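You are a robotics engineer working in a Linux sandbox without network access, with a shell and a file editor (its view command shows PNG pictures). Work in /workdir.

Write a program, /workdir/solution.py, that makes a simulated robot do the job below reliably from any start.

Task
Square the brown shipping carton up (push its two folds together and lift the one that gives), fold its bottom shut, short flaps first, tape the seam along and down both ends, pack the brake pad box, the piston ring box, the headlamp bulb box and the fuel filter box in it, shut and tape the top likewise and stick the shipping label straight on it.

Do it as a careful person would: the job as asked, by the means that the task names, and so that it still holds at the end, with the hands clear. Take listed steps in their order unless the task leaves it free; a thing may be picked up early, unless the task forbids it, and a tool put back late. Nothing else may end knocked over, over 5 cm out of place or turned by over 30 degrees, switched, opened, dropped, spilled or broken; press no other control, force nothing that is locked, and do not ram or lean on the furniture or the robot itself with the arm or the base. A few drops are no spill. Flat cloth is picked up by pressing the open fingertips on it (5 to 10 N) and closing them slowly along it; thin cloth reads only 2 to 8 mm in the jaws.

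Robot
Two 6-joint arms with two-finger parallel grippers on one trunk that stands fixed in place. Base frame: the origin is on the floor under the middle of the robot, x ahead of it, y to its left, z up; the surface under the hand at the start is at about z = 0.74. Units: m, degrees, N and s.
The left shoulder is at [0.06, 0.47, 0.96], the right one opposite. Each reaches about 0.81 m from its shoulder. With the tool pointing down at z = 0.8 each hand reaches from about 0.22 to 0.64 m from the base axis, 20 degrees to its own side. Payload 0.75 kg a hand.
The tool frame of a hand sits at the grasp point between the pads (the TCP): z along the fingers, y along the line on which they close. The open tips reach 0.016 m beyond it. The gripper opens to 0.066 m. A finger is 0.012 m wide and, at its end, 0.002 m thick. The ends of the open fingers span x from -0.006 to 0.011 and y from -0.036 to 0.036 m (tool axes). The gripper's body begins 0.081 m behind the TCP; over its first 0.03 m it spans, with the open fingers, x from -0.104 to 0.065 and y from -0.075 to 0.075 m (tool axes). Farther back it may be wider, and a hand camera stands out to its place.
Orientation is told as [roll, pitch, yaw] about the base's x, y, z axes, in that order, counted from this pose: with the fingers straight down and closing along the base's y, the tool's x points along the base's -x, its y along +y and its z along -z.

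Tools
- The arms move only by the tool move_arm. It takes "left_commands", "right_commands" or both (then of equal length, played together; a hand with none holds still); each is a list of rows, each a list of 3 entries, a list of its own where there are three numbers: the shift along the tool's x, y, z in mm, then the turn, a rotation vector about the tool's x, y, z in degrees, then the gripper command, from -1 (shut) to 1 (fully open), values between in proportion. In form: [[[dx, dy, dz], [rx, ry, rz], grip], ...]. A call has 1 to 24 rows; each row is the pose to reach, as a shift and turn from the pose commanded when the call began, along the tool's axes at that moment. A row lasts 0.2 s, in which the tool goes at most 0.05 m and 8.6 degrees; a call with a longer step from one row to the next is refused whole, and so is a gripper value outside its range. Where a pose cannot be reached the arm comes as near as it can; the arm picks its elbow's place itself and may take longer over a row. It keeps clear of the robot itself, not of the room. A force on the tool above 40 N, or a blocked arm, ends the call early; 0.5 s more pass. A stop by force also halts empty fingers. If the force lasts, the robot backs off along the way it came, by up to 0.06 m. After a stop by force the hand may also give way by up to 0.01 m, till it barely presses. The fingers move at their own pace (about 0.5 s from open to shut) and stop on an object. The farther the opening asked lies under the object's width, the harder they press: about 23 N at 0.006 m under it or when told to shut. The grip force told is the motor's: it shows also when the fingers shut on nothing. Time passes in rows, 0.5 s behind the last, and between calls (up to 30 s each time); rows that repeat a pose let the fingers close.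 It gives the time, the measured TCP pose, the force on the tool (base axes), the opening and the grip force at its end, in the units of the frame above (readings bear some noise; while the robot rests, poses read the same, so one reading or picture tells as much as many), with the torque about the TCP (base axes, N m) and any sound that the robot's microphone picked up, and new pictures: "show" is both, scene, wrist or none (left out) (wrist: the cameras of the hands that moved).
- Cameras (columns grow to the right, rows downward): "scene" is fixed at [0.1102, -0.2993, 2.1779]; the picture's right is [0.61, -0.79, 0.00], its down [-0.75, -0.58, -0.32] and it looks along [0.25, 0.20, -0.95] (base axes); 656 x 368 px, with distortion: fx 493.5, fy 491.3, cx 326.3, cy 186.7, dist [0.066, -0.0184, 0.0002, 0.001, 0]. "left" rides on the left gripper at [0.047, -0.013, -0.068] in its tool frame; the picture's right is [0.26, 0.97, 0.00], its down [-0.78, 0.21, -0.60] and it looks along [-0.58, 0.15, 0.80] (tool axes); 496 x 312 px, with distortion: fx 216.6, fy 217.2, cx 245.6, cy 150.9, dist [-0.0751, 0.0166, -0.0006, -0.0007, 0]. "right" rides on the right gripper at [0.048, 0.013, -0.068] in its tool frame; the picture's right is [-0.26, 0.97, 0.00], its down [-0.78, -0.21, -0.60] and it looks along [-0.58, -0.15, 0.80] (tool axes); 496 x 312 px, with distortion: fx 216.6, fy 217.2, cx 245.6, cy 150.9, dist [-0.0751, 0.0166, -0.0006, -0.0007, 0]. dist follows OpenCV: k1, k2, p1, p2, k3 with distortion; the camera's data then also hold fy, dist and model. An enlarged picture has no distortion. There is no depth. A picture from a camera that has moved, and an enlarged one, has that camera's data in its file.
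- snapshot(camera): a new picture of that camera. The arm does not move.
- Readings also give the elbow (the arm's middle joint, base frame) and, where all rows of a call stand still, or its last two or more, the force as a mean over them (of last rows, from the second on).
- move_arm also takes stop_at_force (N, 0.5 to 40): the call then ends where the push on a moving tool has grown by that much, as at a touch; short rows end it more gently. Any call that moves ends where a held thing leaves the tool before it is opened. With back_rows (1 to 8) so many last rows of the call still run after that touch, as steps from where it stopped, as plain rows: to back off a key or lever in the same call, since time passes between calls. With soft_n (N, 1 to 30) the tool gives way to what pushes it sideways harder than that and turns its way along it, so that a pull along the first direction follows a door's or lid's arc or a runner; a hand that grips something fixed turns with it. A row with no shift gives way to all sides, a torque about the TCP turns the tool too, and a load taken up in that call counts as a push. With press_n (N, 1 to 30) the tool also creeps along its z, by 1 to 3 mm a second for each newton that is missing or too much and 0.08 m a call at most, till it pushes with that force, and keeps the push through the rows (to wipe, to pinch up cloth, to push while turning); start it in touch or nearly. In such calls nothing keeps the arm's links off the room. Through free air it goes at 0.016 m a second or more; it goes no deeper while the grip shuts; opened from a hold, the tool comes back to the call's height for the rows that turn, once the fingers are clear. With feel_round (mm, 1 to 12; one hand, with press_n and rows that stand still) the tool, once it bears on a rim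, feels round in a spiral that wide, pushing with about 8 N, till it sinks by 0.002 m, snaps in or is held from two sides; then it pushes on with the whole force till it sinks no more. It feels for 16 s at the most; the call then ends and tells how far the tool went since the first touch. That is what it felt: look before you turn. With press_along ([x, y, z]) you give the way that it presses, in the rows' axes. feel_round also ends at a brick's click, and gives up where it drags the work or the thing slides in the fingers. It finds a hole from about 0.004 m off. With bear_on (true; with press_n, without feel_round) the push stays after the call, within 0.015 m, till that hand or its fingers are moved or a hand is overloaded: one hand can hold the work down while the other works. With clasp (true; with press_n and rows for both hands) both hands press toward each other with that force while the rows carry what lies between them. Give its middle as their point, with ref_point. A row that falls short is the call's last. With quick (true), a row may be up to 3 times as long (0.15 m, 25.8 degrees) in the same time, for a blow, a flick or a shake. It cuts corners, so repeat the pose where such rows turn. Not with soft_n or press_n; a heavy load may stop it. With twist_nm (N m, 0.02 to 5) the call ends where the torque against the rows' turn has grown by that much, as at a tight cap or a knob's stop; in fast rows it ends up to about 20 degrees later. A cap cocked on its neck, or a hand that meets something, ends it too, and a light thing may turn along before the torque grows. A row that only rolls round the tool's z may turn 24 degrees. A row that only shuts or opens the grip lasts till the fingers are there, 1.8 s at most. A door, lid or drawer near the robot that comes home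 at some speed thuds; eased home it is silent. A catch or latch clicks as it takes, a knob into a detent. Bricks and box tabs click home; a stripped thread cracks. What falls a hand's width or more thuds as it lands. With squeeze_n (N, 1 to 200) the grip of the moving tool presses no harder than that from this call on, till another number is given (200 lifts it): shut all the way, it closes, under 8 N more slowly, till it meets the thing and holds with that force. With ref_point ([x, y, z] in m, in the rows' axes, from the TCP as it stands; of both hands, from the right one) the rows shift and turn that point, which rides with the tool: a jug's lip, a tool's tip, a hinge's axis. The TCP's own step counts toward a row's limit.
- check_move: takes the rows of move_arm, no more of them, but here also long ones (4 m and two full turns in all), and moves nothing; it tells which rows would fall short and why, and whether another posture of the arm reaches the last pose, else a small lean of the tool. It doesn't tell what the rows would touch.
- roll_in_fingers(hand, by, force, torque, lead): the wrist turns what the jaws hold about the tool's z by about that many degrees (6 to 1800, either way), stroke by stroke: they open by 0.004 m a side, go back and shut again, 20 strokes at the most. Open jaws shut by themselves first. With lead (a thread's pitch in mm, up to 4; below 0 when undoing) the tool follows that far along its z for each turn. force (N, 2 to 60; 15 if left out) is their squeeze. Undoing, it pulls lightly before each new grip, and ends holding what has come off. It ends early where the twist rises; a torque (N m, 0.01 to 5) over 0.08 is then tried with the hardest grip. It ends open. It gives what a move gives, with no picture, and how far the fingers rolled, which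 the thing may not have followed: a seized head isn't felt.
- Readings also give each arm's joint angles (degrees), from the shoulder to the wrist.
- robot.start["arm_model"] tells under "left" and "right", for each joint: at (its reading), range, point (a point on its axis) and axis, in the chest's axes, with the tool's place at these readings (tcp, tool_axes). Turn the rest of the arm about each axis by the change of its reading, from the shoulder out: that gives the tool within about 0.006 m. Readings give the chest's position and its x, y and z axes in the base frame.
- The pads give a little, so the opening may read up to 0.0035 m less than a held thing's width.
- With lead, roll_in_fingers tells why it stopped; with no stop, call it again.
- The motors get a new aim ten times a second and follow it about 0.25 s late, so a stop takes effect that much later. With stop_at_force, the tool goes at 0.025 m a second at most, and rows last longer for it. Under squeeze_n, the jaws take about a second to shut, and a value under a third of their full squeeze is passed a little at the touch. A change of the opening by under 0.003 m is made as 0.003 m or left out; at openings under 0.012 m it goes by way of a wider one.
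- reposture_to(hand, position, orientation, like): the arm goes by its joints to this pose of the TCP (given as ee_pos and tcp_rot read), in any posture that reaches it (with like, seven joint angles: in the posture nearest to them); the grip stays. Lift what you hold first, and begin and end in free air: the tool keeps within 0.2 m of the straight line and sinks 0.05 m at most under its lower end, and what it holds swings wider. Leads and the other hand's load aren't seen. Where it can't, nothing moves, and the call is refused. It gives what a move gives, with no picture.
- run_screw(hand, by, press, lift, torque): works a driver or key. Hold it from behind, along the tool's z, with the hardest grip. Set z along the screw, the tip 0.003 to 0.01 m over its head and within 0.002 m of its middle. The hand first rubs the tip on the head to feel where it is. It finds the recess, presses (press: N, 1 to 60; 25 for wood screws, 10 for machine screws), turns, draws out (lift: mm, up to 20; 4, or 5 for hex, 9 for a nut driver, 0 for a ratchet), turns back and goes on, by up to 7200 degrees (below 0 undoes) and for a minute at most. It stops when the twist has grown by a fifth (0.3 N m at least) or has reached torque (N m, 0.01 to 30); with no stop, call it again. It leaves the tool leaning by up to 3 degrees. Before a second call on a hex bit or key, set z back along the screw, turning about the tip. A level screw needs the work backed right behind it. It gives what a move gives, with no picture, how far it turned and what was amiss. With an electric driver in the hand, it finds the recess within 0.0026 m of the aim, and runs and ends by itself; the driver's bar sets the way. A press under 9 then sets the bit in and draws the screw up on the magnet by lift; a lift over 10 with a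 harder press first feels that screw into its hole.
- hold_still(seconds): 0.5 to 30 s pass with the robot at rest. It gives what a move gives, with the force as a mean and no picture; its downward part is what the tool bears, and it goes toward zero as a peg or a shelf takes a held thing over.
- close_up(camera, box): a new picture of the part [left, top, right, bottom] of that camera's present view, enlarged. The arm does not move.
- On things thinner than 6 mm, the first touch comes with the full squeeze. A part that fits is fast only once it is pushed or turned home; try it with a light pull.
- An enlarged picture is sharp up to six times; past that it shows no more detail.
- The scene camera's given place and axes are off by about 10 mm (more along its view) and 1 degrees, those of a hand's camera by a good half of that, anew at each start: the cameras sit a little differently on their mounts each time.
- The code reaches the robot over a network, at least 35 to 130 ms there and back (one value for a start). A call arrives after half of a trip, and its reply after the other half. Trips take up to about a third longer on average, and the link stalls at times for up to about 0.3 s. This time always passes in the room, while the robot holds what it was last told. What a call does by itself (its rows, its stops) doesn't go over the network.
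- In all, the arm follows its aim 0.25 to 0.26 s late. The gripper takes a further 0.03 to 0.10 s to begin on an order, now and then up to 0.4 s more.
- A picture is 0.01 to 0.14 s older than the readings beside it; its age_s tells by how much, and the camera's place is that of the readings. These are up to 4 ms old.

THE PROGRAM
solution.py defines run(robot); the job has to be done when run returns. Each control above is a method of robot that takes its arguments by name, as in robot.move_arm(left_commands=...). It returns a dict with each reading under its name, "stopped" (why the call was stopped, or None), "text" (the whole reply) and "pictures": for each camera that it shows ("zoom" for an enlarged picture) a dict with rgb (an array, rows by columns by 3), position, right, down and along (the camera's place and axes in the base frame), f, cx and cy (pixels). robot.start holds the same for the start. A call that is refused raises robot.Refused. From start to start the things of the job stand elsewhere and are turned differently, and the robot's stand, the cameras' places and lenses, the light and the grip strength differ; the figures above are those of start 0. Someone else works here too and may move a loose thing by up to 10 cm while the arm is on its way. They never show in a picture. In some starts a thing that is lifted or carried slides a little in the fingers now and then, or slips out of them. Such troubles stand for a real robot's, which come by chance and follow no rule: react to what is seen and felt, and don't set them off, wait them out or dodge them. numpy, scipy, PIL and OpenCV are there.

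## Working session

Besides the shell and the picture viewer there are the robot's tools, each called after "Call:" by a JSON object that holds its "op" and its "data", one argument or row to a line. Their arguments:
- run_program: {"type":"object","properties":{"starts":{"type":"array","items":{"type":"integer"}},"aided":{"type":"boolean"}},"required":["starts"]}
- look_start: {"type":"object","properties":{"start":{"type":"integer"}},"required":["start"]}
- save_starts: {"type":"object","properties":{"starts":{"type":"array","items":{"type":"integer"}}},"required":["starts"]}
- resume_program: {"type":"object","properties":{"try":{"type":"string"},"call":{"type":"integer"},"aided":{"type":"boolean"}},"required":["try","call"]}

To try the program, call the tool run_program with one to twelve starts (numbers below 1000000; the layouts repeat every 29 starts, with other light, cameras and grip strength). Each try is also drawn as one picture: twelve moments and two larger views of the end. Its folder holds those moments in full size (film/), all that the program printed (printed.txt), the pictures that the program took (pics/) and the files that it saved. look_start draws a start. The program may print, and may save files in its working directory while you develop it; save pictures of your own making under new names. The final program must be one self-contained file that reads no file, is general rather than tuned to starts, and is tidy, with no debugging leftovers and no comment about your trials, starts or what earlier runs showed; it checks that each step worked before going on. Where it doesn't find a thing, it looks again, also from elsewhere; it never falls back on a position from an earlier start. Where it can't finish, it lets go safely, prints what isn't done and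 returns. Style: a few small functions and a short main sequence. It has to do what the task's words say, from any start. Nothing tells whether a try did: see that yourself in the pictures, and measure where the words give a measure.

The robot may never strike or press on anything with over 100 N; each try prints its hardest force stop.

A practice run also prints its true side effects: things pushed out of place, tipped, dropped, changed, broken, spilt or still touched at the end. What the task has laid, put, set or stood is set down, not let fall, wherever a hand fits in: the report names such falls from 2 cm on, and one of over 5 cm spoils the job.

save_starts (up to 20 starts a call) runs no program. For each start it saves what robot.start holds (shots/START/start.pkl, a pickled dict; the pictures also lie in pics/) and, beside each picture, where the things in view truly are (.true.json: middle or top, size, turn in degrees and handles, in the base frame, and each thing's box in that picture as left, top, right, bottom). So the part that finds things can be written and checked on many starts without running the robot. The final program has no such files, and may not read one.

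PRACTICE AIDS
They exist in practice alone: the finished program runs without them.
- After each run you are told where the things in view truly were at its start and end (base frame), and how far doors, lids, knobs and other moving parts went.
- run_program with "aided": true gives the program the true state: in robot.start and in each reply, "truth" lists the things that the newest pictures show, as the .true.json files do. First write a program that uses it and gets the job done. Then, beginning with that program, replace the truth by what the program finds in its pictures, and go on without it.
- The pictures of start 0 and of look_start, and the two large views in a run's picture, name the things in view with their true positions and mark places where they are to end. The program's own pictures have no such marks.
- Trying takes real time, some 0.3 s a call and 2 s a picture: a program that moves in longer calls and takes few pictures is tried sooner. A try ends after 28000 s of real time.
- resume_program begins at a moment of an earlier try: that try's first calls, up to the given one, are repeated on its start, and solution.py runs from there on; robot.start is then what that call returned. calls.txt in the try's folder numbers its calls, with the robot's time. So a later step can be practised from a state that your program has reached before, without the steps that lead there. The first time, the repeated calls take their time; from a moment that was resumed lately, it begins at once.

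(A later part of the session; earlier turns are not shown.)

```bash
cd /workdir; cat src/things.py src/job.py src/dev.py b.py
```

```text
# ---------------------------------------------------------------- the things

# For each flap: the way out from the carton's middle, and the hinge's distance and height from it.
NEAR, FAR, RIGHT_FLAP, LEFT_FLAP = range(4)
HINGES = ((-X, 0.122, 0.047), (X, 0.122, 0.047), (-Y, 0.087, 0.051), (Y, 0.087, 0.051))
FLAP, FACE, FLOOR = 0.086, 0.053, -0.045
BOARD = TABLE + 0.009
GOODS = {'headlamp bulb box': vec(0.078, 0.04, 0.04), 'fuel filter box': vec(0.088, 0.038, 0.038),
         'brake pad box': vec(0.085, 0.052, 0.03), 'piston ring box': vec(0.075, 0.055, 0.022)}
# The gun's frame lies in its roller, with x from the handle to the roller and z up when it lies on its side.
GUN_HANDLE = vec(-0.234, 0.035, 0)


@dataclass(frozen=True)
class Carton:
    """The carton, with the end that is worked on up or, when it lies, toward the robot."""
    x: float
    y: float
    az: float
    shear: float = 90
    lying: bool = False
    based: bool = False  # whether the other end is shut
    flaps: tuple = (0, 0, 0, 0)

    @property
    def level(self):
        """The frame in its middle with x along the seam and z up."""
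        height = 0.004 + 0.085 * np.sin(np.radians(self.shear)) if self.lying else FACE if self.based else 0.137
        return pose(vec(self.x, self.y, TABLE + height), turn(Z, self.az))

    @property
    def frame(self):
        """The frame in its middle with x along the seam and z toward the end that is worked on."""
        return self.level @ pose(0 * Z, turn(X, -90 * self.lying))

    def point(self, along, across, up):
        return at(self.level, (along, across, up))

    def on_flap(self, flap, angle, radius, off=0.0):
        """A point this far from a flap's hinge and `off` its outer face, were it folded by this angle."""
        out, distance, height = HINGES[flap]
        along, across = (turn(np.cross(out, Z), angle) @ vector for vector in (Z, out))
        return at(self.frame, distance * out + height * Z + radius * along + off * across)

    def bounds(self):
        skew, spread = np.radians(self.shear), FLAP * np.sin(np.radians(max(0, -min(self.flaps))))
        top = FACE + (0 if min(self.flaps) > 85 else FLAP)
        bottom = FACE + (0 if self.based else FLAP)
        return (backed(self.frame, (bottom - top) / 2),
                vec(0.124 + 0.085 * abs(np.cos(skew)), 0.004 + 0.085 * np.sin(skew) + spread, (top + bottom) / 2))


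# ---------------------------------------------------------------- the job

class Job:
    """The robot and what is known of its things."""

    def __init__(self, robot):
        self.arms, self.sight = Arms(robot), Sight(robot)
        self.carton = self.place = self.gun_home = self.label = None
        self.arms.obstacles = {'table and boards': (pose(vec(0, 0, TABLE)), vec(2, 2, 0.07)),
                               'stand': (pose(vec(-0.1, 0, TABLE)), vec(0.27, 0.6, 0.1)),
                               'back of the table': (pose(vec(0.9, 0, TABLE)), vec(0.2, 1, 0.25))}

    def clear_view(self, frame, half, hands=SIDE):
        """Swings arms aside until they hide nothing of this box from the scene camera."""
        points = at(frame, half * np.array(list(product((-1, 0, 1), repeat=3))))
        for hand in hands:
            now = self.arms.joints(hand)
            choices = [raised(now, up) - vec(out, 0, 0, 0, 0, 0) for out in range(0, int(now[0]) + 80, 12) for up in (0, 15, 35)]
            choices = [now] + [joints for joints in choices if self.arms.clearance(hand, [joints]) > 0.04]
            self.arms.swing(hand, min(choices, key=lambda joints: self.sight.hidden(points, *arm_balls(hand, joints)).sum()))

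    def expect(self, **changes):
        self.carton = replace(self.carton, **changes)
        self.arms.obstacles['carton'] = self.carton.bounds()

    def look(self, hands=SIDE):
        """Measures the carton anew."""
        frame, half = self.carton.bounds()
        self.clear_view(frame, half + 0.01, hands)
        self.carton = self.sight.carton(self.carton)
        self.expect()
        return self.carton


def until(done, action, what, tries=3):
    """Repeats an action until its check passes."""
    for _ in range(tries):
        if done():
            return
        try:
            action()
        except Trouble as trouble:
            print(f'Trying again to {what}: {trouble}')
    if not done():
        raise Trouble(f'could not {what}')


def work_place(gun):
    """A place on the table beside the tape board that both arms reach, side on to the left shoulder."""
    handle = at(gun, GUN_HANDLE)
    places = [vec(x, y, 0.96) for x in np.arange(max(0.35, handle[0] - 0.015), 0.5, 0.005)
              for y in handle[1] - np.arange(0.235, 0.37, 0.005)]
    best = min(places, key=lambda place: 3 * abs(norm(place - SHOULDER[LEFT]) - 0.555) + 2 * abs(place[0] - 0.39))
    return dict(x=best[0], y=best[1], az=max(36, azimuth(best - SHOULDER[LEFT]) + 95))


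def survey(job):
    job.clear_view(pose(vec(0.47, 0.1, TABLE)), vec(0.15, 0.45, 0.02))
    job.carton, job.gun_home, job.label = job.sight.flat_carton(), job.sight.gun(), job.sight.label()
    job.place = work_place(job.gun_home)
    job.expect()


def open_out(job):
    """Pushes the two folds together, lifts the right one and takes it past square, since the card springs back."""
    arms, carton = job.arms, job.carton
    along, start = heading(carton.az), min(carton.shear, 80)
    first_fold = vec(carton.x, carton.y, TABLE) + along * (0.124 + 0.085 * np.cos(np.radians(carton.shear)))

    def left_fold(shear):
        return first_fold - along * 0.13 * np.diff(np.interp((start, shear), (10, 70), (0, 1)))

    def wall(shear):
        return Z * np.sin(np.radians(shear)) - along * np.cos(np.radians(shear))

    def left(shear, push=0.0):
        frame = pose(left_fold(shear), lean(carton.az + 180, np.interp(shear, (35, 75), (10, 47)), -90))
        return arms.pushing(LEFT, frame, -push * along - 3 * Z) if push else frame

    def right(shear, radius=0.172, sink=0.0, push=0 * Z):
        tool = lean(carton.az, np.interp(shear, (0, 40), (30, 50)))
        point = left_fold(shear) - 0.246 * along + radius * wall(shear) + 0.004 * Z - (0.015 - sink) * tool[:, 0]
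        return arms.pushing(RIGHT, pose(point, tool @ turn(Z, 90)), push)

    arms.grip({LEFT: SHUT, RIGHT: -0.1}, 1)
    ready = {LEFT: shifted(left(start), 0.01 * along + 0.008 * Z), RIGHT: shifted(right(start), -0.012 * along + 0.002 * Z)}
    arms.travel(LEFT, shifted(ready[LEFT], 0.08 * Z), left(95))
    arms.travel(RIGHT, shifted(ready[RIGHT], 0.08 * Z), right(95), right(140))
    arms.reach(ready)
    arms.shift({LEFT: -0.011 * Z, RIGHT: -0.003 * Z}, 0.04)
    rise = [(shear, np.interp(shear, (5, 15, 25, 55), (22, 16, 11, 4.5))) for shear in (start, *sweep(start, 92, 8))]
    arms.move({LEFT: [left(shear, push) for shear, push in rise],
               RIGHT: [right(shear, push=push * along) for shear, push in rise]}, 0.05, 15)
    arms.move({RIGHT: right(92, 0.15, push=-6 * Z)}, 0.04)
    arms.move({LEFT: [shifted(left(95), 0.03 * along + 0.02 * Z), shifted(left(95), 0.16 * along + 0.14 * Z)]})
    arms.move({RIGHT: [right(shear, 0.152, push=-7 * wall(shear)) for shear in (*sweep(95, 145), *sweep(135, 100))]}, 0.05)
    arms.move({RIGHT: [right(88, 0.165), right(75, 0.19), shifted(right(75, 0.19), 0.04 * Z - 0.03 * along)]}, 0.05)
    middle = left_fold(90) - 0.124 * along
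    job.expect(x=middle[0], y=middle[1], shear=90)


def square_up(job):
    until(lambda: abs(job.look().shear - 90) < 7, lambda: open_out(job), 'square the carton up')


def turn_up(job):
    """Pinches a short flap of the lying carton and stands it at the work place, that end up."""
    arms, carton = job.arms, job.carton
    goal = replace(carton, lying=False, **job.place)
    pinch = pose(carton.on_flap(NEAR, carton.flaps[NEAR], FLAP - 0.03))
    pinch = inv(carton.frame) @ pose(pinch[:3, 3] + 0.02 * Z, lean(carton.az - 90, 45))
    lifted, above = shifted(carton.frame, 0.06 * Z), shifted(goal.frame, 0.04 * Z)
    way = [shifted(blend(lifted, above, share), 0.045 * np.sin(np.pi * share) * Z) @ pinch for share in np.linspace(0, 1, 9)]
    arms.grip({RIGHT: 0.4}, 1)
    arms.travel(RIGHT, backed(carton.frame @ pinch, 0.08), *way)
    arms.reach({RIGHT: backed(carton.frame @ pinch, 0.055)})
    arms.reach({RIGHT: carton.frame @ pinch}, 0.08)
    arms.grip({RIGHT: SHUT})
    arms.move({RIGHT: way}, 0.1, 30)
    arms.move({RIGHT: shifted(goal.frame @ pinch, 0.003 * Z)}, 0.04)
    arms.grip({RIGHT: 0.2})
    arms.move({RIGHT: backed(arms.goal(RIGHT), 0.08)})
    job.expect(lying=False, **job.place)


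def stand_up(job):
    until(lambda: not job.look().lying, lambda: turn_up(job), 'stand the carton up')


def on_long_flaps(carton, angle, radius=0.06):
    return {LEFT: pose(carton.on_flap(LEFT_FLAP, angle, radius), lean(carton.az - 90, 30, 0)),
            RIGHT: pose(carton.on_flap(RIGHT_FLAP, angle, radius), lean(carton.az + 35, 45, 0))}


def together(steps):
    return {hand: [step[hand] for step in steps] for hand in SIDE}


def lifted(frames, height):
    return {hand: shifted(frame, height * Z) for hand, frame in frames.items()}


def sweep_flaps(job, steps, grip, lift=0.07):
    """Lowers both hands to the first of these pairs of poses and takes them through the rest."""
    arms = job.arms
    arms.grip({LEFT: grip, RIGHT: grip}, 1)
    for hand, path in together(steps).items():
        arms.travel(hand, shifted(path[0], lift * Z), *path)
    arms.reach(steps[0])
    arms.move(together(steps[1:]), 0.08)


def bend_out(job):
    """Bends both long flaps outward, to make room for a hand between them."""
    carton = job.carton
    start = max(carton.flaps[2:]) + 25
    sweep_flaps(job, [on_long_flaps(carton, angle, 0.055) for angle in sweep(start, -50)], SHUT)
    job.arms.move(together([on_long_flaps(carton, -20, 0.07), lifted(on_long_flaps(carton, 0, 0.07), 0.06)]), 0.1)
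    job.expect(flaps=(*carton.flaps[:2], -22, -22))


def spread(job):
    until(lambda: max(job.look().flaps[2:]) < -12, lambda: bend_out(job), 'spread the long flaps')


def bend_in(job):
    """Pushes both short flaps in at once, so that the carton stays put, and on until they spring back level."""
    carton = job.carton

    def hands(angle):
        tilt = np.interp(angle, (110, 165), (22, 4))
        return {LEFT: pose(carton.on_flap(FAR, angle, 0.055, 0.008), lean(carton.az + 180, tilt, 180)),
                RIGHT: pose(carton.on_flap(NEAR, angle, 0.055, 0.013), lean(carton.az, tilt))}

    sweep_flaps(job, [hands(angle) for angle in sweep(min(carton.flaps[:2]) - 15, 170)], 0.4)
    job.arms.move(together([hands(120), hands(90), lifted(hands(90), 0.13)]), 0.1)
    job.expect(flaps=(90, 90, *carton.flaps[2:]))


def fold_short_flaps(job):
    until(lambda: min(job.look().flaps[:2]) > 85, lambda: bend_in(job), 'fold the short flaps')


STEPS = (survey, square_up, stand_up, spread, fold_short_flaps)


# ================================================================ development shim (not in the final program)
import pickle, base64, builtins, traceback, time
from PIL import Image
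np.set_printoptions(precision=3, suppress=True, linewidth=220)
TRUTH, FRESH, DEV = {}, {}, dict(n=0, step='', shots=0)
def log(*a):
    with open('log.txt', 'a') as f: builtins.print(*a, file=f)
print = log

class Spy:
    """Wraps the robot: counts calls, keeps the truth, saves pictures."""
    def __init__(s, robot): s.robot, s.start, s.Refused = robot, robot.start, robot.Refused; s.note(robot.start)
    def note(s, r):
        if 'left_ee_pos' in r: DEV['last'] = {k: v for k, v in r.items() if k != 'pictures'}
        if r.get('truth') and r.get('pictures'):
            FRESH.clear(); FRESH.update({t['name'].replace('brown shipping carton ', ''): t for t in r['truth']}); TRUTH.update(FRESH)
        return r
    def __getattr__(s, name):
        def f(**k):
            DEV['n'] += 1
            try: r = s.note(getattr(s.robot, name)(**k))
            except s.Refused as e: log('   REFUSED', DEV['n'], name, str(e)[:300]); raise
            extra = [l for l in r.get('text', '').split('\n') if not l.startswith(('left', 'right', 'chest', 'time_s', 'stops so')) and l.strip()]
            if extra and name not in ('snapshot', 'close_up') and not all(l.startswith('heard') for l in extra) or extra and DEV['step'] in VERBOSE and name == 'move_arm': log('   NOTE', DEV['n'], ' | '.join(extra)[:300])
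            return r
        return f

def native():
    """Carton from the truth: frame (x to left wall, y to back wall, z to top), shear, flap angles."""
    s = TRUTH['left wall']['now']
    for k in ('right wall', 'left wall'):
        if k in FRESH: s = FRESH[k]['now']
    e = vec(-np.cos(np.radians(s)), np.sin(np.radians(s)), 0); o = vec(e[1], -e[0], 0)
    mid = {'left': .12 * X + .002 * o, 'right': -.12 * X - .002 * o, 'back': .085 * e + .002 * Y, 'front': -.085 * e - .002 * Y}
    A, B = [], []
    for src in (FRESH, TRUTH):
        for w, p in mid.items():
            if w + ' wall' in src: A.append(p); B.append(src[w + ' wall']['centre'])
            for end, sg in (('top', 1), ('bottom', -1)):
                if f'{w} {end} flap' in src: A.append(p + sg * Z * (.047 if w in ('left', 'right') else .051)); B.append(src[f'{w} {end} flap']['pivot'])
        if len(A) >= 4: break
    A, B = np.array(A), np.array(B)
    R = Rotation.align_vectors(B - B.mean(0), A - A.mean(0))[0].as_matrix()
    return pose(B.mean(0) - R @ A.mean(0), R), s

def true_carton(based):
    N, s = native(); end = 'top' if based else 'bottom'
    lying = abs(N[2, 2]) < .7
    up = N[:3, 2] * (1 if based else -1)
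    if not lying and up[2] < 0: end = 'bottom' if based else 'top'; up = -up
    sx = 1 if N[:3, 0] @ heading(60) > 0 else -1
    x = N[:3, 0] * sx; sy = 1 if np.cross(up, x) @ N[:3, 1] > 0 else -1
    names = ('right', 'left')[::sx] + ('front', 'back')[::sy]
    fl = tuple(TRUTH.get(f'{w} {end} flap', {}).get('now', 0) for w in names)
    DEV['tilt'] = round(np.degrees(np.arcsin(abs(N[2, 2])) if lying else np.arccos(min(1, abs(N[2, 2])))), 1); DEV['z'] = N[2, 3].round(3)
    return Carton(N[0, 3], N[1, 3], azimuth(x), s if sx * sy < 0 else 180 - s, lying, based and end == 'top', fl)

def true_gun(y=Y):
    t = TRUTH['red tape gun']; h = np.array(t['handles'][0]); d = unit(np.array(t['centre']) - h)
    z = unit(np.cross(d, y)); R = np.column_stack([d, np.cross(z, d), z]) @ turn(Z, -10.25)
    return pose(h - R @ GUN_HANDLE, R)

def show(c): return f'({c.x:.3f},{c.y:.3f},{DEV.get("z")}) az {c.az:.0f} sh {c.shear:.0f} {"lying" if c.lying else "up"} tilt {DEV.get("tilt")} fl {np.round(c.flaps).astype(int)}'

class TruthSight:
    def __init__(s, robot): s.robot = robot; s.view = robot.snapshot(camera='scene')['pictures']['scene']
    def hidden(s, points, centres, radii):
        eye = s.view['position']; d = points - eye; L = norm(d, axis=1); d /= L[:, None]
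        t = np.clip(d @ (centres - eye).T, 0, L[:, None])
        return (norm(eye + d[:, None] * t[..., None] - centres, axis=-1) < radii + .02).any(1)
    def shot(s, tag, centre=None, size=.3):
        p = s.robot.snapshot(camera='scene')['pictures']['scene']; fresh = dict(FRESH); out = dict(scene=p)
        if centre is not None and SAVE:
            d = centre - p['position']; u = vec(d @ p['right'], d @ p['down']) / (d @ p['along']) * p['f'] + (p['cx'], p['cy']); r = size / norm(d) * p['f']
            H, W = p['rgb'].shape[:2]
            out['zoom'] = s.robot.close_up(camera='scene', box=[int(max(0, u[0] - r)), int(max(0, u[1] - r * .75)), int(min(W, u[0] + r)), int(min(H, u[1] + r * .75))])['pictures']['zoom']
            FRESH.update(fresh)
        if SAVE:
            name = f'{DEV["n"]:04d}_{DEV["step"]}_{tag}'; Image.fromarray(out.get('zoom', p)['rgb']).save(name + '.png')
            pickle.dump(dict(out, truth=dict(TRUTH), fresh=dict(FRESH), last=DEV['last']), open(name + '.pkl', 'wb'))
    def carton(s, guess):
        s.shot('carton', guess.level[:3, 3]); c = true_carton(guess.based); log(DEV['n'], 'look', show(c)); return c
    def flat_carton(s): s.shot('flat'); return true_carton(False)
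    def gun(s): s.shot('gun'); return true_gun()
    def label(s):
        t = TRUTH['shipping label']; return pose(t['centre'], turn(Z, t['yaw'] + 90))
if 'Sight' not in globals() or USE_TRUTH: Sight = TruthSight

def probe(arms, tag=''):
    job = DEV['job']
    if 'DRY' in globals(): return
    arms.robot.snapshot(camera='scene'); c = true_carton(job.carton.based); S = inv(c.level); r = arms.reading
    hands = [f'{h[0].upper()} {(at(S, arms.pose(h)[:3, 3]) * 1000).round().astype(int)} F{(S[:3, :3] @ r[h + "_ft_force"]).round().astype(int)} g{arms.opening(h) * 1000:.0f}' for h in SIDE]
    log(' ', DEV['n'], tag, *hands, show(c), *([DEV['extra'](arms, c)] if DEV.get('extra') else []))

_play = Arms.play
def play(s, rows):
    if DEV['step'] not in VERBOSE or 'DRY' in globals(): return _play(s, rows)
    n = len(next(iter(rows.values())))
    for k in range(0, n, CHUNK):
        try: _play(s, {h: f[k:k + CHUNK] for h, f in rows.items()})
        finally:
            if not DEV.get('quiet'): probe(s)
Arms.play = play
_reach = Arms.reach
def reach(s, *a, **k):
    DEV['quiet'] = True
    try: _reach(s, *a, **k)
    finally: DEV['quiet'] = False
    if DEV['step'] in VERBOSE: probe(s, 'reached')
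Arms.reach = reach
_swing = Arms.swing
def swing(s, *a, **k):
    DEV['quiet'] = True
    try: _swing(s, *a, **k)
    finally: DEV['quiet'] = False
Arms.swing = swing

def run(robot):
    robot = Spy(robot); job = DEV['job'] = Job(robot); first = 0
    if 'STATE' in globals():
        st = pickle.loads(base64.b64decode(STATE)); first = st['k']; DEV['n'] += st['n']
        job.__dict__.update(st['job']); job.arms.__dict__.update(st['arms']); TRUTH.update({**st['truth'], **TRUTH})
        if job.carton: job.carton = Carton(**job.carton)
        if 'sight' in st and not USE_TRUTH: job.sight.__dict__.update(st['sight'])
    for k, step in list(enumerate(STEPS + (None,)))[first:]:
        j = {a: b for a, b in job.__dict__.items() if a not in ('arms', 'sight')}
        if job.carton: j['carton'] = dict(job.carton.__dict__)
        with open('state.pkl', 'ab') as f: pickle.dump(dict(k=k, n=DEV['n'], job=j, truth=dict(TRUTH), q={h: job.arms.joints(h) for h in SIDE}, arms={a: b for a, b in job.arms.__dict__.items() if a not in ('robot', 'reading')}, sight={a: b for a, b in job.sight.__dict__.items() if a not in ('robot', 'arms', 'view')}), f)
        if step is None or k > LAST: break
        DEV['step'] = step.__name__; log(f'== {k} {step.__name__} call {DEV["n"]} t={job.arms.reading["time_s"]}')
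        try: step(job)
        except Exception: log(traceback.format_exc()[-400:]); break
    log('== end call', DEV['n'], 't', job.arms.reading['time_s'])
#!/usr/bin/env python3
"""Builds solution.py for development: b.py [-r RUN[:START] STEP] [-l LAST] [-v step,step] [-c CHUNK] [-s] [-p] [-x extra.py]"""
import argparse, glob, pickle, base64, os
a = argparse.ArgumentParser(); a.add_argument('-r', nargs=2); a.add_argument('-l', type=int, default=99); a.add_argument('-v', default=''); a.add_argument('-c', type=int, default=24)
a.add_argument('-s', action='store_true'); a.add_argument('-p', action='store_true'); a.add_argument('-x'); a.add_argument('-o', default='solution.py'); a = a.parse_args()
R = lambda f: open('/workdir/src/' + f).read() if os.path.exists('/workdir/src/' + f) else ''
head = f'\nVERBOSE, CHUNK, LAST, SAVE, USE_TRUTH = {a.v.split(",")!r}, {a.c}, {a.l}, {a.s}, {not a.p}\n'
if a.r:
    d = glob.glob(f'/workdir/runs/{int(a.r[0]):03d}_*')[0]; f = open(d + '/state.pkl', 'rb'); got = None
    while True:
        try: s = pickle.load(f)
        except EOFError: break
        if s['k'] == int(a.r[1]): got = s
    head += 'STATE = ' + repr(base64.b64encode(pickle.dumps(got))) + '\n'; print('resume', os.path.basename(d), 'call', got['n'])
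open('/workdir/' + a.o, 'w').write(R('core.py') + R('things.py') + R('see.py') + R('job.py') + head + R('dev.py') + (open(a.x).read() if a.x else ''))
```

```bash
cd /workdir; echo ------; cat e2.py; echo -----; cat e3.py; echo ----; cat dry2.py; cat lay.py
```

```text
------
def run(robot):
    b = begin(robot)
    RL, RR = lean(-90, 30, 90), lean(90, 30, -90)
    def rep(*a): log(b.n, *a, 'L', tips(b,'left'), b.F('left'), 'R', tips(b,'right'), b.F('right'), b.truth['left wall']['now'], b.truth['left wall']['pivot'], b.truth['back wall']['pivot'])
    b.move(left=tip(V(.47,.265,.80), lean(0,0)), right=tip(V(.47,-.21,.85), RR), grip=dict(left=-1,right=-1))
    b.move(left=tip(V(.47,.265,.742), lean(0,0)), v=.05)
    b.move(left=tip(V(.46,.21,.742), lean(0,0)), v=.05, show='scene'); rep('pushed')
    b.move(left=tip(V(.46,.23,.80), lean(0,0)))
    b.move(left=tip(V(.46,.23,.80), RL))
    zr=.751
    y=b.truth['left wall']['pivot'][1]-.075; x=b.truth['left wall']['pivot'][0]
    b.jump('left',tip(V(x,.258+y,.78), RL)); b.jump('right',tip(V(x,-.178+y,.78), RR))
    b.go(left=tip(V(x,.256+y,.748), RL), right=tip(V(x,-.176+y,zr+.003), RR), v=.06, tol=.002); rep('at')
    b.move(left=shifted(b.cmd['left'],V(0,0,-.008)), right=shifted(b.cmd['right'],V(0,0,-.003)), v=.03); rep('at')
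    b.move(left=shifted(b.cmd['left'],V(-.003,-.022,0)), right=shifted(b.cmd['right'],V(-.003,.022,0)), v=.06, show='wrist'); rep('in')
    for k in range(3):
        b.move(left=shifted(b.cmd['left'],V(-.006,-.012,0)), right=shifted(b.cmd['right'],V(-.006,.012,.002)), v=.06, show='wrist'); rep('in')
    b.move(right=shifted(b.cmd['right'],V(0,0,.03)),v=.03, show='wrist'); rep('lift')
    A = V(x,.245+y,.741); B = V(x,.005+y,.744)
    for th,pre in ((15,.035),(25,.025),(35,.02),(45,.015),(55,.012),(65,.01),(75,.01),(85,.01),(95,.01)):
        C = B+.172*V(0,-np.cos(np.radians(th)),np.sin(np.radians(th)))
        s = V(0,-.06*min(1,th/60),0)
        b.move(left=tip(A+s+pre*V(-.4,-1,0), lean(-90,30+17*min(1,max(0,th-30)/40),90)), right=tip(C+s+pre*V(-.4,1,0),lean(90,30+20*min(1,th/40),-90)), v=.05, w=15, show='both'); rep(th)
        if th in (45,95): b.see(V(.47,.04,.8),.3,f's{th}')
    b.move(right=shifted(b.cmd['right'],V(0,-.05,0)), show='both'); rep('off')
    b.move(right=shifted(b.cmd['right'],V(0,-.1,0.05)), show='both'); rep('off')
    b.call('hold_still',seconds=10); b.see(V(.47,.04,.8),.3,'s2'); b.snap('scene'); rep('10 s')
    b.dump()
-----
def run(robot):
    b = begin(robot)
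    b.move(left=tip(V(.47,.262,.80), lean(-90,10)), right=tip(V(.47,-.19,.80), lean(90,35)))
    b.move(left=tip(V(.47,.272,.752), lean(-90,15)), right=tip(V(.47,-.19,.76), lean(90,35)))
    b.snap('left','l0'); b.snap('right','r0')
    b.see(V(.47,-.165,.748),.05,'r1','right')
    b.see(V(.42,-.165,.748),.02,'r2','right')
    b.see(V(.47,.245,.745),.05,'l1','left')
    b.move(left=tip(V(.47,.262,.85), lean(-90,10)), right=tip(V(.47,-.19,.85), lean(90,35)))
    b.move(left=tip(V(.32,.22,.85), lean(0,40)), right=tip(V(.32,-.13,.85), lean(0,40)))
    b.move(left=tip(V(.32,.22,.765), lean(0,45)), right=tip(V(.32,-.13,.765), lean(0,45)))
    b.snap('left','l3'); b.snap('right','r3')
    b.see(V(.36,-.165,.748),.025,'r4','right')
    b.see(V(.36,.245,.745),.025,'l4','left')
----
"""Kinematic dry run of solution.py on layouts: dry2.py [layouts]. Reports reach, joint limits, leans forced by reach, near collisions."""
import sys, os, pickle, numpy as np
sys.path.insert(0, '/workdir'); from lay import layout
src = open('/workdir/solution.py').read(); os.makedirs('/tmp/dry', exist_ok=True); os.chdir('/tmp/dry')
def one(n):
    g = {'__name__': 'builtins', 'DRY': True}; exec(src, g); g.pop('STATE', None); globals().update({k: v for k, v in g.items() if not k.startswith('__') and k not in ('print', 'run')})
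    s0 = pickle.load(open(f'/workdir/shots/{n}/start.pkl', 'rb')); T = layout(n); W = {}
    lab = T['shipping label']; L = pose(vec(*lab['centre']), turn(Z, lab['yaw'] + 90)); H = pose(vec(*at(L, (-.155, -.164, 0))[:2], .778), L[:3, :3])
    a, b = np.array(T['left wall']['pivot']), np.array(T['back wall']['pivot']); m = a + (b - a) / .24 * .035
    things = {'stand': (pose(vec(-.1, 0, .74)), vec(.26, .6, .093)), 'table': (pose(vec(.6, 0, .7)), vec(.4, 1, .03)), 'feeder': (shifted(L, vec(.012, 0, -.04)), vec(.045, .045, .036)), 'leaflet': (pose(vec(H[0, 3] + .45, m[1], .8)), vec(.06, .22, .2)),
              'gun': (H @ pose(vec(.13, .026, 0)), vec(.054, .054, .029)), 'handle': (H @ pose(vec(.1, -.005, 0)), vec(.15, .03, .02))}
    for k in GOODS:
        if k in T: things[k[:6]] = (pose(T[k]['centre'], turn(Z, T[k]['yaw'])), GOODS[k] / 2)
    def warn(kind, v):
        os.environ.get("V") and __import__("builtins").print(DEV["n"], kind, round(v), Fake.me.q); k = (DEV["step"], kind); W[k] = max(W.get(k, -1e9), v)
    class Fake:
        class Refused(Exception): pass
        def __init__(s):
            s.q = {h: np.delete(s0[h + '_joint angles'], 2) for h in SIDE}; s.T = {h: joint_frames(h, s.q[h])[2] for h in SIDE}; s.t = 0; s.start = s.reply(); Fake.me = s
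        def reply(s):
            r = dict(stopped=None, text='', time_s=round(s.t), pictures=dict(s0['pictures']))
            for h in SIDE:
                r[h + '_ee_pos'] = backed(s.T[h], TIP)[:3, 3] - SAG * Z; r[h + '_tcp_rot'] = Rotation.from_matrix(s.T[h][:3, :3] @ DOWN).as_euler('xyz', degrees=True)
                r[h + '_ft_force'] = r[h + '_torque'] = [0, 0, 0]; r[h + '_finger_gap'] = .004; r[h + '_joint angles'] = np.insert(s.q[h], 2, 0)
            return r
        def check(s, h, q):
            over = np.maximum(q - HIGHEST, LOWEST - q)
            if over.max() > -2: warn(f'{h[0]} limit q{over.argmax()}', over.max())
            c, r = arm_balls(h, q); keep = np.ones(len(r), bool); keep[[14, 17]] = False; c = c - SAG * Z
            for k, box in things.items():
                if k in DEV.get('ignore', ()): continue
                d = (box_distance(c, *box) - r)[keep].min()
                if d < .005: warn(f'{h[0]} hits {k}', -d * 1000)
            o = LEFT if h == RIGHT else RIGHT; c2, r2 = arm_balls(o, s.q[o]); d = (norm(c[:, None] - c2, axis=-1) - r2 - r[:, None])[keep][:, keep].min()
            if d < .005: warn('arms touch', -d * 1000)
        def move_arm(s, **k):
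            P = {h: [backed(backed(s.T[h], TIP) @ pose(np.array(r[0]) / 1000, Rotation.from_rotvec(r[1], degrees=True).as_matrix()), -TIP) for r in k[h + '_commands']] for h in SIDE if h + '_commands' in k}
            n = len(next(iter(P.values())))
            for i in range(n):
                for h in P:
                    d = apart(backed(s.T[h], TIP), backed(P[h][i], TIP))
                    if d[0] > .05 or d[1] > 8.6: warn('row too long', d[1])
                    q = following(h, P[h][i], s.q[h]); j = np.abs(q - s.q[h]).max()
                    if j > 30: warn(f'{h[0]} jump', j)
                    s.q[h], s.T[h] = q, P[h][i]
                for h in P: s.check(h, s.q[h])
            s.t += .2 * n + .5
            return s.reply()
        def reposture_to(s, hand, position, orientation, like):
            q = np.delete(like, 2)
            for u in np.linspace(s.q[hand], q, 8): s.check(hand, u)
            s.t += 1 + np.abs(q - s.q[hand]).max() / 50; s.q[hand] = q; s.T[hand] = joint_frames(hand, q)[2]
            return s.reply()
        def __getattr__(s, n): return lambda **k: s.reply()
    class Believe(TruthSight):
        def shot(s, *a, **k): pass
        def carton(s, guess): return guess
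        def flat_carton(s): return Carton(m[0], m[1], azimuth(a - b), 2, True)
        def gun(s): return H @ pose(-GUN_HANDLE)
        def label(s): return L
    if os.path.exists('/workdir/dryhooks.py'): exec(open('/workdir/dryhooks.py').read(), dict(globals(), **locals()))
    wr = g['within_reach']
    def within(h, f):
        o = wr(h, f); d = apart(o, f)[1]
        if d > 3 and sys._getframe(2).f_code.co_name != 'travel' and sys._getframe(1).f_code.co_name != 'travel': warn(f'{h[0]} leans', d)
        return o
    out = []
    g.update(Sight=Believe, within_reach=within, log=lambda *a: out.append(' '.join(map(str, a))), print=lambda *a: out.append('PRINT ' + ' '.join(map(str, a))))
    g['pickle'] = type('P', (), dict(dump=staticmethod(lambda *a: None)))
    g['run'](Fake()); job = DEV['job']
    print(n, {k: round(float(v), 3) for k, v in job.place.items()}, out[-1][3:], *[l for l in out if not l.startswith('==')][:3])
    steps = {}
    for (st, kind), v in W.items(): steps.setdefault(st, []).append(f'{kind} {v:.0f}')
    if steps: print('    ', ' | '.join(f'{st}: ' + ', '.join(v) for st, v in steps.items()))
import sys as _s; _s.modules.setdefault('builtins', __builtins__)
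for n in map(int, sys.argv[1:] or range(29)): one(n)
import json,numpy as np
def layout(n):
    T={}
    for c in ('left','right','scene'):
        d=json.load(open(f'/workdir/shots/{n}/pics/000_{c}.true.json'))
        T.update({t['name'].replace('brown shipping carton ',''):t for t in d['things']})
    return T
if __name__=='__main__':
  for n in range(29):
    T=layout(n)
    f=lambda k,key='centre': np.round(np.ravel(T[k][key])[:2],3).tolist() if k in T else None
    y=lambda k:T.get(k,{}).get('yaw')
    try:
        a=np.array(T['left wall']['pivot']);b=np.array(T['back wall']['pivot'])
        c=(a+(b-a)/.24*.035)[:2].round(3),round(np.degrees(np.arctan2(*(a-b)[1::-1])))
    except KeyError: c=(None,None)
    print(n,'mid',*c,'gun',f('red tape gun','handles'),y('red tape gun'),'sp',f('spares board'),y('spares board'), 'lab',f('shipping label'), y('shipping label'))
```

```bash
cd /workdir; cat lib.py | sed -n 1,220p; cat mont.py; ls runs/052_start0 runs/055_start0 | head -40
```

```text
import numpy as np, cv2, pickle, time
from PIL import Image
from scipy.spatial.transform import Rotation as Rot
np.set_printoptions(precision=3, suppress=True, linewidth=200)
X, Y, Z = np.eye(3)
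R0 = np.diag([-1., 1., -1.])
HANDS = ('left', 'right')
def V(*a): return np.array(a, float)
def unit(v): v = np.asarray(v, float); return v / np.linalg.norm(v)
def rot(axis, deg): return Rot.from_rotvec(unit(axis) * np.radians(deg)).as_matrix()
def rotvec(R): return np.degrees(Rot.from_matrix(R).as_rotvec())
def rpy(r, p, y): return Rot.from_euler('xyz', [r, p, y], degrees=True).as_matrix() @ R0
def aim(z, y=None, x=None):
    z = unit(z)
    if y is None: y = np.cross(z, x)
    y = unit(np.asarray(y, float) - np.dot(y, z) * z)
    return np.column_stack([np.cross(y, z), y, z])
def pose(p, R=np.eye(3)):
    T = np.eye(4); T[:3, :3] = R; T[:3, 3] = p; return T
inv = np.linalg.inv
def at(T, p): return np.asarray(p, float) @ T[:3, :3].T + T[:3, 3]
def shifted(T, d): return pose(T[:3, 3] + d, T[:3, :3])
def blend(A, B, t):
    w = Rot.from_matrix(A[:3, :3].T @ B[:3, :3]).as_rotvec()
    return pose(A[:3, 3] + t * (B[:3, 3] - A[:3, 3]), A[:3, :3] @ Rot.from_rotvec(w * t).as_matrix())
def gap(A, B):
    return np.linalg.norm(A[:3, 3] - B[:3, 3]), np.linalg.norm(rotvec(A[:3, :3].T @ B[:3, :3]))
def turned(T, point, axis, deg):
    R = rot(axis, deg); return pose(point + R @ (T[:3, 3] - point), R @ T[:3, :3])

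# kinematics: q = yaw, shoulder, elbow, forearm roll, wrist pitch, tool roll
SIDE = {'left': 1, 'right': -1}
LO = V(-175, -104, 2, -175, -105, -175); HI = V(175, 70, 178, 175, 126, 175)
def fk(h, q, links=False):
    s = SIDE[h]; p = V(.06, .47 * s, .96)
    R = rot(Z, -s * q[0]) @ rot(Y, q[1]); e = p + R @ V(.06, 0, .3)
    R = R @ rot(Y, q[2]); w = e + R @ V(0, 0, .3)
    R = R @ rot(Z, -s * q[3]) @ rot(Y, q[4]) @ rot(Z, -s * q[5])
    T = pose(w + R[:, 2] * .2, R)
    return (T, p, e, w) if links else T
def ik(h, T, near=None):
    """Returns (q, stretch): stretch is the wrist's distance from the shoulder (max .606)."""
    s = SIDE[h]; d = T[:3, 3] - .2 * T[:3, 2] - V(.06, .47 * s, .96)
    az = np.degrees(np.arctan2(d[1], d[0])); r = np.hypot(d[0], d[1]); D = np.linalg.norm(d)
    a, b = np.hypot(.06, .3), .3; Dc = min(D, a + b - 1e-6)
    up = np.degrees(np.arctan2(r, d[2]) - np.arccos((a * a + Dc * Dc - b * b) / (2 * a * Dc)))
    bend = 180 - np.degrees(np.arccos((a * a + b * b - Dc * Dc) / (2 * a * b)))
    q1, q2 = up - 11.31, bend + 11.31
    M = (rot(Z, az) @ rot(Y, q1 + q2)).T @ T[:3, :3]
    q4 = np.degrees(np.arccos(np.clip(M[2, 2], -1, 1)))
    q3 = np.degrees(np.arctan2(M[1, 2], M[0, 2])); q5 = np.degrees(np.arctan2(M[2, 1], -M[2, 0]))
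    wrap = lambda x: (x + 180) % 360 - 180
    c = [V(-s * az, q1, q2, -s * q3, q4, -s * q5), V(-s * az, q1, q2, wrap(-s * q3 + 180), -q4, wrap(-s * q5 + 180))]
    if near is None: near = V(0, 0, 0, 0, 90, 0)
    c.sort(key=lambda q: np.abs(q - near)[3:].sum())
    return c[0], D

def trace(h, poses, q):
    out = []; worst = ''
    for i, T in enumerate(poses):
        n, D = ik(h, T, q)
        n[[3, 5]] += 360 * np.round((q - n)[[3, 5]] / 360)
        if D > .602: worst += f' reach{i}:{D:.3f}'
        elif (n < LO + 1).any() or (n > HI - 1).any(): worst += f' limit{i}:{n.round()}'
        elif i and np.abs(n - q).max() > 35: worst += f' jump{i}:{q.round()}>{n.round()}'
        q = n; out.append(n)
    return np.array(out), worst

class Bot:
    def __init__(s, robot):
        s.robot = robot; s.last = robot.start; s.truth = {}; s.fresh = {}; s.n = 0; s.mem = {}
        s.grip = {h: float(np.clip(robot.start[h + '_finger_gap'] / .033 - 1, -1, 1)) for h in HANDS}
        for h in HANDS:
            if robot.start[h + '_grasp_force'] > 3: s.grip[h] = -1
        s.note(robot.start)
        s.cmd = {h: s.T(h) for h in HANDS}
    def note(s, r):
        if 'left_ee_pos' in r: s.last = r
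        if r.get('truth') and r.get('pictures'): s.fresh = {t['name'].replace('brown shipping carton ', ''): t for t in r['truth']}; s.truth.update(s.fresh)
        return r
    def call(s, name, **kw):
        s.dump(); s.n += 1
        return s.note(getattr(s.robot, name)(**kw))
    def dump(s):
        with open('state.pkl', 'ab') as f: pickle.dump(dict(n=s.n, cmd=s.cmd, grip=s.grip, truth=s.truth, mem=s.mem, fresh=s.fresh, q_={h: s.q(h) for h in HANDS}), f)
    def T(s, h): return pose(s.last[h + '_ee_pos'], rpy(*s.last[h + '_tcp_rot']))
    def q(s, h): return np.delete(np.array(s.last[h + '_joint angles'], float), 2)
    def F(s, h): return np.array(s.last[h + '_ft_force'], float)
    def gap(s, h): return s.last[h + '_finger_gap']
    def move(s, left=None, right=None, v=.15, w=35, grip=None, start=None, rest=0, **kw):
        """Paths are lists of poses (equal length if both)."""
        P = {h: ([p] if isinstance(p, np.ndarray) else list(p)) for h, p in (('left', left), ('right', right)) if p is not None}
        n = max(len(p) for p in P.values())
        for h in P:
            P[h] = [s.cmd[h]] + P[h] + [P[h][-1]] * (n - len(P[h]))
        s.grip.update(grip or {})
        rows = {h: [P[h][0]] for h in P}
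        for i in range(n):
            k = max(max(g[0] / (v * .2), g[1] / (w * .2)) for g in (gap(P[h][i], P[h][i + 1]) for h in P))
            k = max(1, int(np.ceil(k - 1e-6)))
            for h in P: rows[h] += [blend(P[h][i], P[h][i + 1], (j + 1) / k) for j in range(k)]
        for h in P: rows[h] += [rows[h][-1]] * rest
        N = len(next(iter(rows.values()))) - 1
        for h in P:
            bad = trace(h, rows[h], s.q(h))[1]
            if bad: print('   PLAN', s.n + 1, h, bad[:200])
        for i in range(0, N, 24):
            a = dict(kw)
            if i + 24 < N: a.pop('show', None)
            for h in P:
                B = inv(rows[h][i])
                a[h + '_commands'] = [[((B @ T)[:3, 3] * 1000).tolist(), rotvec((B @ T)[:3, :3]).tolist(), float(s.grip[h])] for T in rows[h][i + 1:i + 25]]
            r = s.call('move_arm', **a)
            for h in P: s.cmd[h] = rows[h][min(i + 24, N)]
            extra = [l for l in r['text'].split('\n') if not l.startswith(('left', 'right', 'chest', 'time_s', 'stops so'))]
            if extra: print('   NOTE', s.n, ' | '.join(extra)[:400])
            if r['stopped']:
                for h in HANDS: s.cmd[h] = s.T(h) if h in P else s.cmd[h]
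                break
        return r
    def go(s, left=None, right=None, tol=.003, **kw):
        show = kw.pop('show', None)
        r = s.move(left, right, **kw)
        end = {h: (p if isinstance(p, np.ndarray) else p[-1]) for h, p in (('left', left), ('right', right)) if p is not None}
        for _ in range(2):
            if r['stopped']: break
            off = {h: pose(s.cmd[h][:3, 3] + T[:3, 3] - s.T(h)[:3, 3], T[:3, :3] @ s.T(h)[:3, :3].T @ s.cmd[h][:3, :3]) for h, T in end.items() if gap(s.T(h), T)[0] > tol or gap(s.T(h), T)[1] > 2}
            if not off: break
            r = s.move(**off)
        return r
    def raw(s, **kw):
        r = s.call('move_arm', **kw)
        extra = [l for l in r['text'].split('\n') if not l.startswith(('left', 'right', 'chest', 'time_s', 'stops so'))]
        if extra: print('   NOTE', s.n, ' | '.join(extra)[:400])
        return r
    def hand(s, rest=3, squeeze=None, **g):
        s.grip.update(g)
        kw = {h + '_commands': [[[0, 0, 0], [0, 0, 0], float(v)]] * rest for h, v in g.items()}
        if squeeze: kw['squeeze_n'] = squeeze
        return s.call('move_arm', **kw)
    def jump(s, h, T, like=None):
        e = Rot.from_matrix(T[:3, :3] @ R0).as_euler('xyz', degrees=True)
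        kw = {} if like is None else {'like': np.insert(like, 2, 0).tolist()}
        r = s.call('reposture_to', hand=h, position=T[:3, 3].tolist(), orientation=e.tolist(), **kw)
        if r['stopped']: print('   JUMP', r['stopped'])
        s.cmd[h] = s.T(h) if r['stopped'] else T
        return r
    def snap(s, cam, name=None):
        p = s.call('snapshot', camera=cam)['pictures'][cam]
        if name: s.save(p, name)
        return p
    def zoom(s, cam, box, name=None):
        p = s.call('close_up', camera=cam, box=[int(round(b)) for b in box])['pictures']['zoom']
        if name: s.save(p, name)
        return p
    def save(s, p, name):
        Image.fromarray(p['rgb']).save(name + '.png')
        pickle.dump(dict(p, last={k: v for k, v in s.last.items() if k != 'pictures'}, truth=dict(s.truth)), open(name + '.pkl', 'wb'))
    def see(s, point, size, name, cam='scene'):
        p = s.scene if cam == 'scene' else s.snap(cam)
        u = project(p, point); d = np.linalg.norm(point - p['position']); r = size / d * p['f']
        H, W = p['rgb'].shape[:2]
        u = np.clip(u, 5, [W - 5, H - 5])
        return s.zoom(cam, [max(0, u[0] - r), max(0, u[1] - r * .57), min(W, u[0] + r), min(H, u[1] + r * .57)], name)
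    def state(s, tag=''):
        print(f'[{s.n}] t={s.last["time_s"]} {tag}')
        for h in HANDS:
            print('    ', h[0], np.array(s.last[h + '_ee_pos']), s.last[h + '_tcp_rot'], 'F', s.last[h + '_ft_force'], 'gap', s.gap(h), 'q', s.q(h).round().astype(int))
    def angles(s):
        return ' '.join(f"{''.join(w[0] for w in k.split())}={t['now']:.0f}" for k, t in sorted(s.truth.items()) if 'now' in t)

def project(p, P):
    d = np.asarray(P, float) - p['position']
    x, y, z = d @ p['right'], d @ p['down'], d @ p['along']
    x, y = x / z, y / z
    if 'dist' in p:
        k1, k2, p1, p2 = p['dist'][:4]; r2 = x * x + y * y; f = 1 + k1 * r2 + k2 * r2 * r2
        x, y = x * f + 2 * p1 * x * y + p2 * (r2 + 2 * x * x), y * f + p1 * (r2 + 2 * y * y) + 2 * p2 * x * y
    return np.stack([x * p['f'] + p['cx'], y * p.get('fy', p['f']) + p['cy']], -1)
def rays(p, uv):
    uv = np.asarray(uv, float)
    K = np.array([[p['f'], 0, p['cx']], [0, p.get('fy', p['f']), p['cy']], [0, 0, 1]])
    n = cv2.undistortPoints(uv.reshape(-1, 1, 2), K, np.asarray(p.get('dist', np.zeros(5)), float)).reshape(uv.shape)
    return n[..., :1] * p['right'] + n[..., 1:] * p['down'] + p['along']
def on_plane(p, uv, z):
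    d = rays(p, uv); return p['position'] + d * ((z - p['position'][2]) / d[..., 2:])
CAM = {'left': (V(.047, -.013, -.068), V(-.58, .15, .80)), 'right': (V(.048, .013, -.068), V(-.58, -.15, .80))}
def begin(robot):
    b = Bot(robot)
    if 'STATE' in globals():
        import base64; b.__dict__.update(pickle.loads(base64.b64decode(STATE)))
    b.scene = (robot.start.get('pictures') or {}).get('scene') or b.snap('scene')
    return b
_log = []
def log(*a):
    with open('log.txt', 'a') as f: print(*a, file=f)
import builtins
print = lambda *a, **k: builtins.print(*a, **k) if k else (log(*a) if __name__ != 'lib' else builtins.print(*a))
def tip(p, R, d=.016): return pose(np.asarray(p, float) - R[:, 2] * d, R)
def lean(az, tilt, roll=0):
    """Tool pointing `tilt` degrees off straight down, toward azimuth az; camera side below."""
    return rot(Z, az) @ rot(Y, -tilt) @ R0 @ rot(Z, roll)
def tips(b, h): return at(b.T(h), V(0, 0, .016))
def heading(az): return V(np.cos(np.radians(az)), np.sin(np.radians(az)), 0)
def gun_pose(p, az, tilt):
    """Gun frame (origin roller; x handle->roller, y trailing) travelling toward az, leaning forward by tilt."""
    f = heading(az); c, s = np.cos(np.radians(tilt)), np.sin(np.radians(tilt))
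    x, y = -(Z * c + f * s), -(f * c - Z * s)
    return pose(p, np.column_stack([x, y, np.cross(x, y)]))
def gun_truth(b):
    """Gun frame from the truth, taking its y near the left tool's y."""
    t = b.truth['red tape gun']; T = b.T('left'); h = np.array(t['handles'][0]); d = unit(np.array(t['centre']) - h)
    y = T[:3, 1] * b.mem.get('ysign', 1); z = unit(np.cross(d, y)); R = np.column_stack([d, np.cross(z, d), z]) @ rot(Z, -10.25)
    return pose(h + R @ V(.234, -.035, 0), R)

PIV = {f'{w} {e} flap': V(*p, sg * hz) for w, p, hz in (('front', (0, -.087), .051), ('back', (0, .087), .051), ('left', (.122, 0), .047), ('right', (-.122, 0), .047)) for e, sg in (('top', 1), ('bottom', -1))}
PIV.update({'left wall': V(.122, 0, 0), 'right wall': V(-.122, 0, 0), 'back wall': V(0, .087, 0), 'brown shipping carton': V(0, -.087, 0)})
def carton_truth(b):
    """Carton frame: x to the left wall, y to the back wall, z to the top."""
    if 'DRY' in globals() and 'C' in b.mem: return b.mem['C']
import sys
from PIL import Image, ImageDraw
out,cols=sys.argv[1],int(sys.argv[2])
fs=sys.argv[3:]
sc=1.0
if fs[0].startswith('x'): 
    try: sc=float(fs[0][1:]); fs=fs[1:]
    except: pass
ims=[Image.open(f).convert('RGB') for f in fs]
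ims=[i.resize((int(i.width*sc),int(i.height*sc)),Image.LANCZOS) for i in ims]
w=max(i.width for i in ims);h=max(i.height for i in ims)
rows=(len(ims)+cols-1)//cols
M=Image.new('RGB',(w*cols,h*rows))
for k,i in enumerate(ims):
    ImageDraw.Draw(i).text((3,3),fs[k].split('/')[-1],fill=(0,255,255))
    M.paste(i,((k%cols)*w,(k//cols)*h))
M.save(out)
runs/052_start0:
0004_survey_flat.pkl
0004_survey_flat.png
0005_survey_gun.pkl
0005_survey_gun.png
0007_square_up_carton.pkl
0007_square_up_carton.png
0024_square_up_carton.pkl
0024_square_up_carton.png
0041_square_up_carton.pkl
0041_square_up_carton.png
0057_square_up_carton.pkl
0057_square_up_carton.png
calls.txt
film
film.png
log.txt
pics
printed.txt
solution.py
state.pkl

runs/055_start0:
0004_survey_flat.pkl
0004_survey_flat.png
0005_survey_gun.pkl
0005_survey_gun.png
0009_fingers_f0.pkl
0009_fingers_f0.png
0016_fingers_f1.pkl
0016_fingers_f1.png
calls.txt
film
film.png
log.txt
pics
printed.txt
solution.py
state.pkl
```

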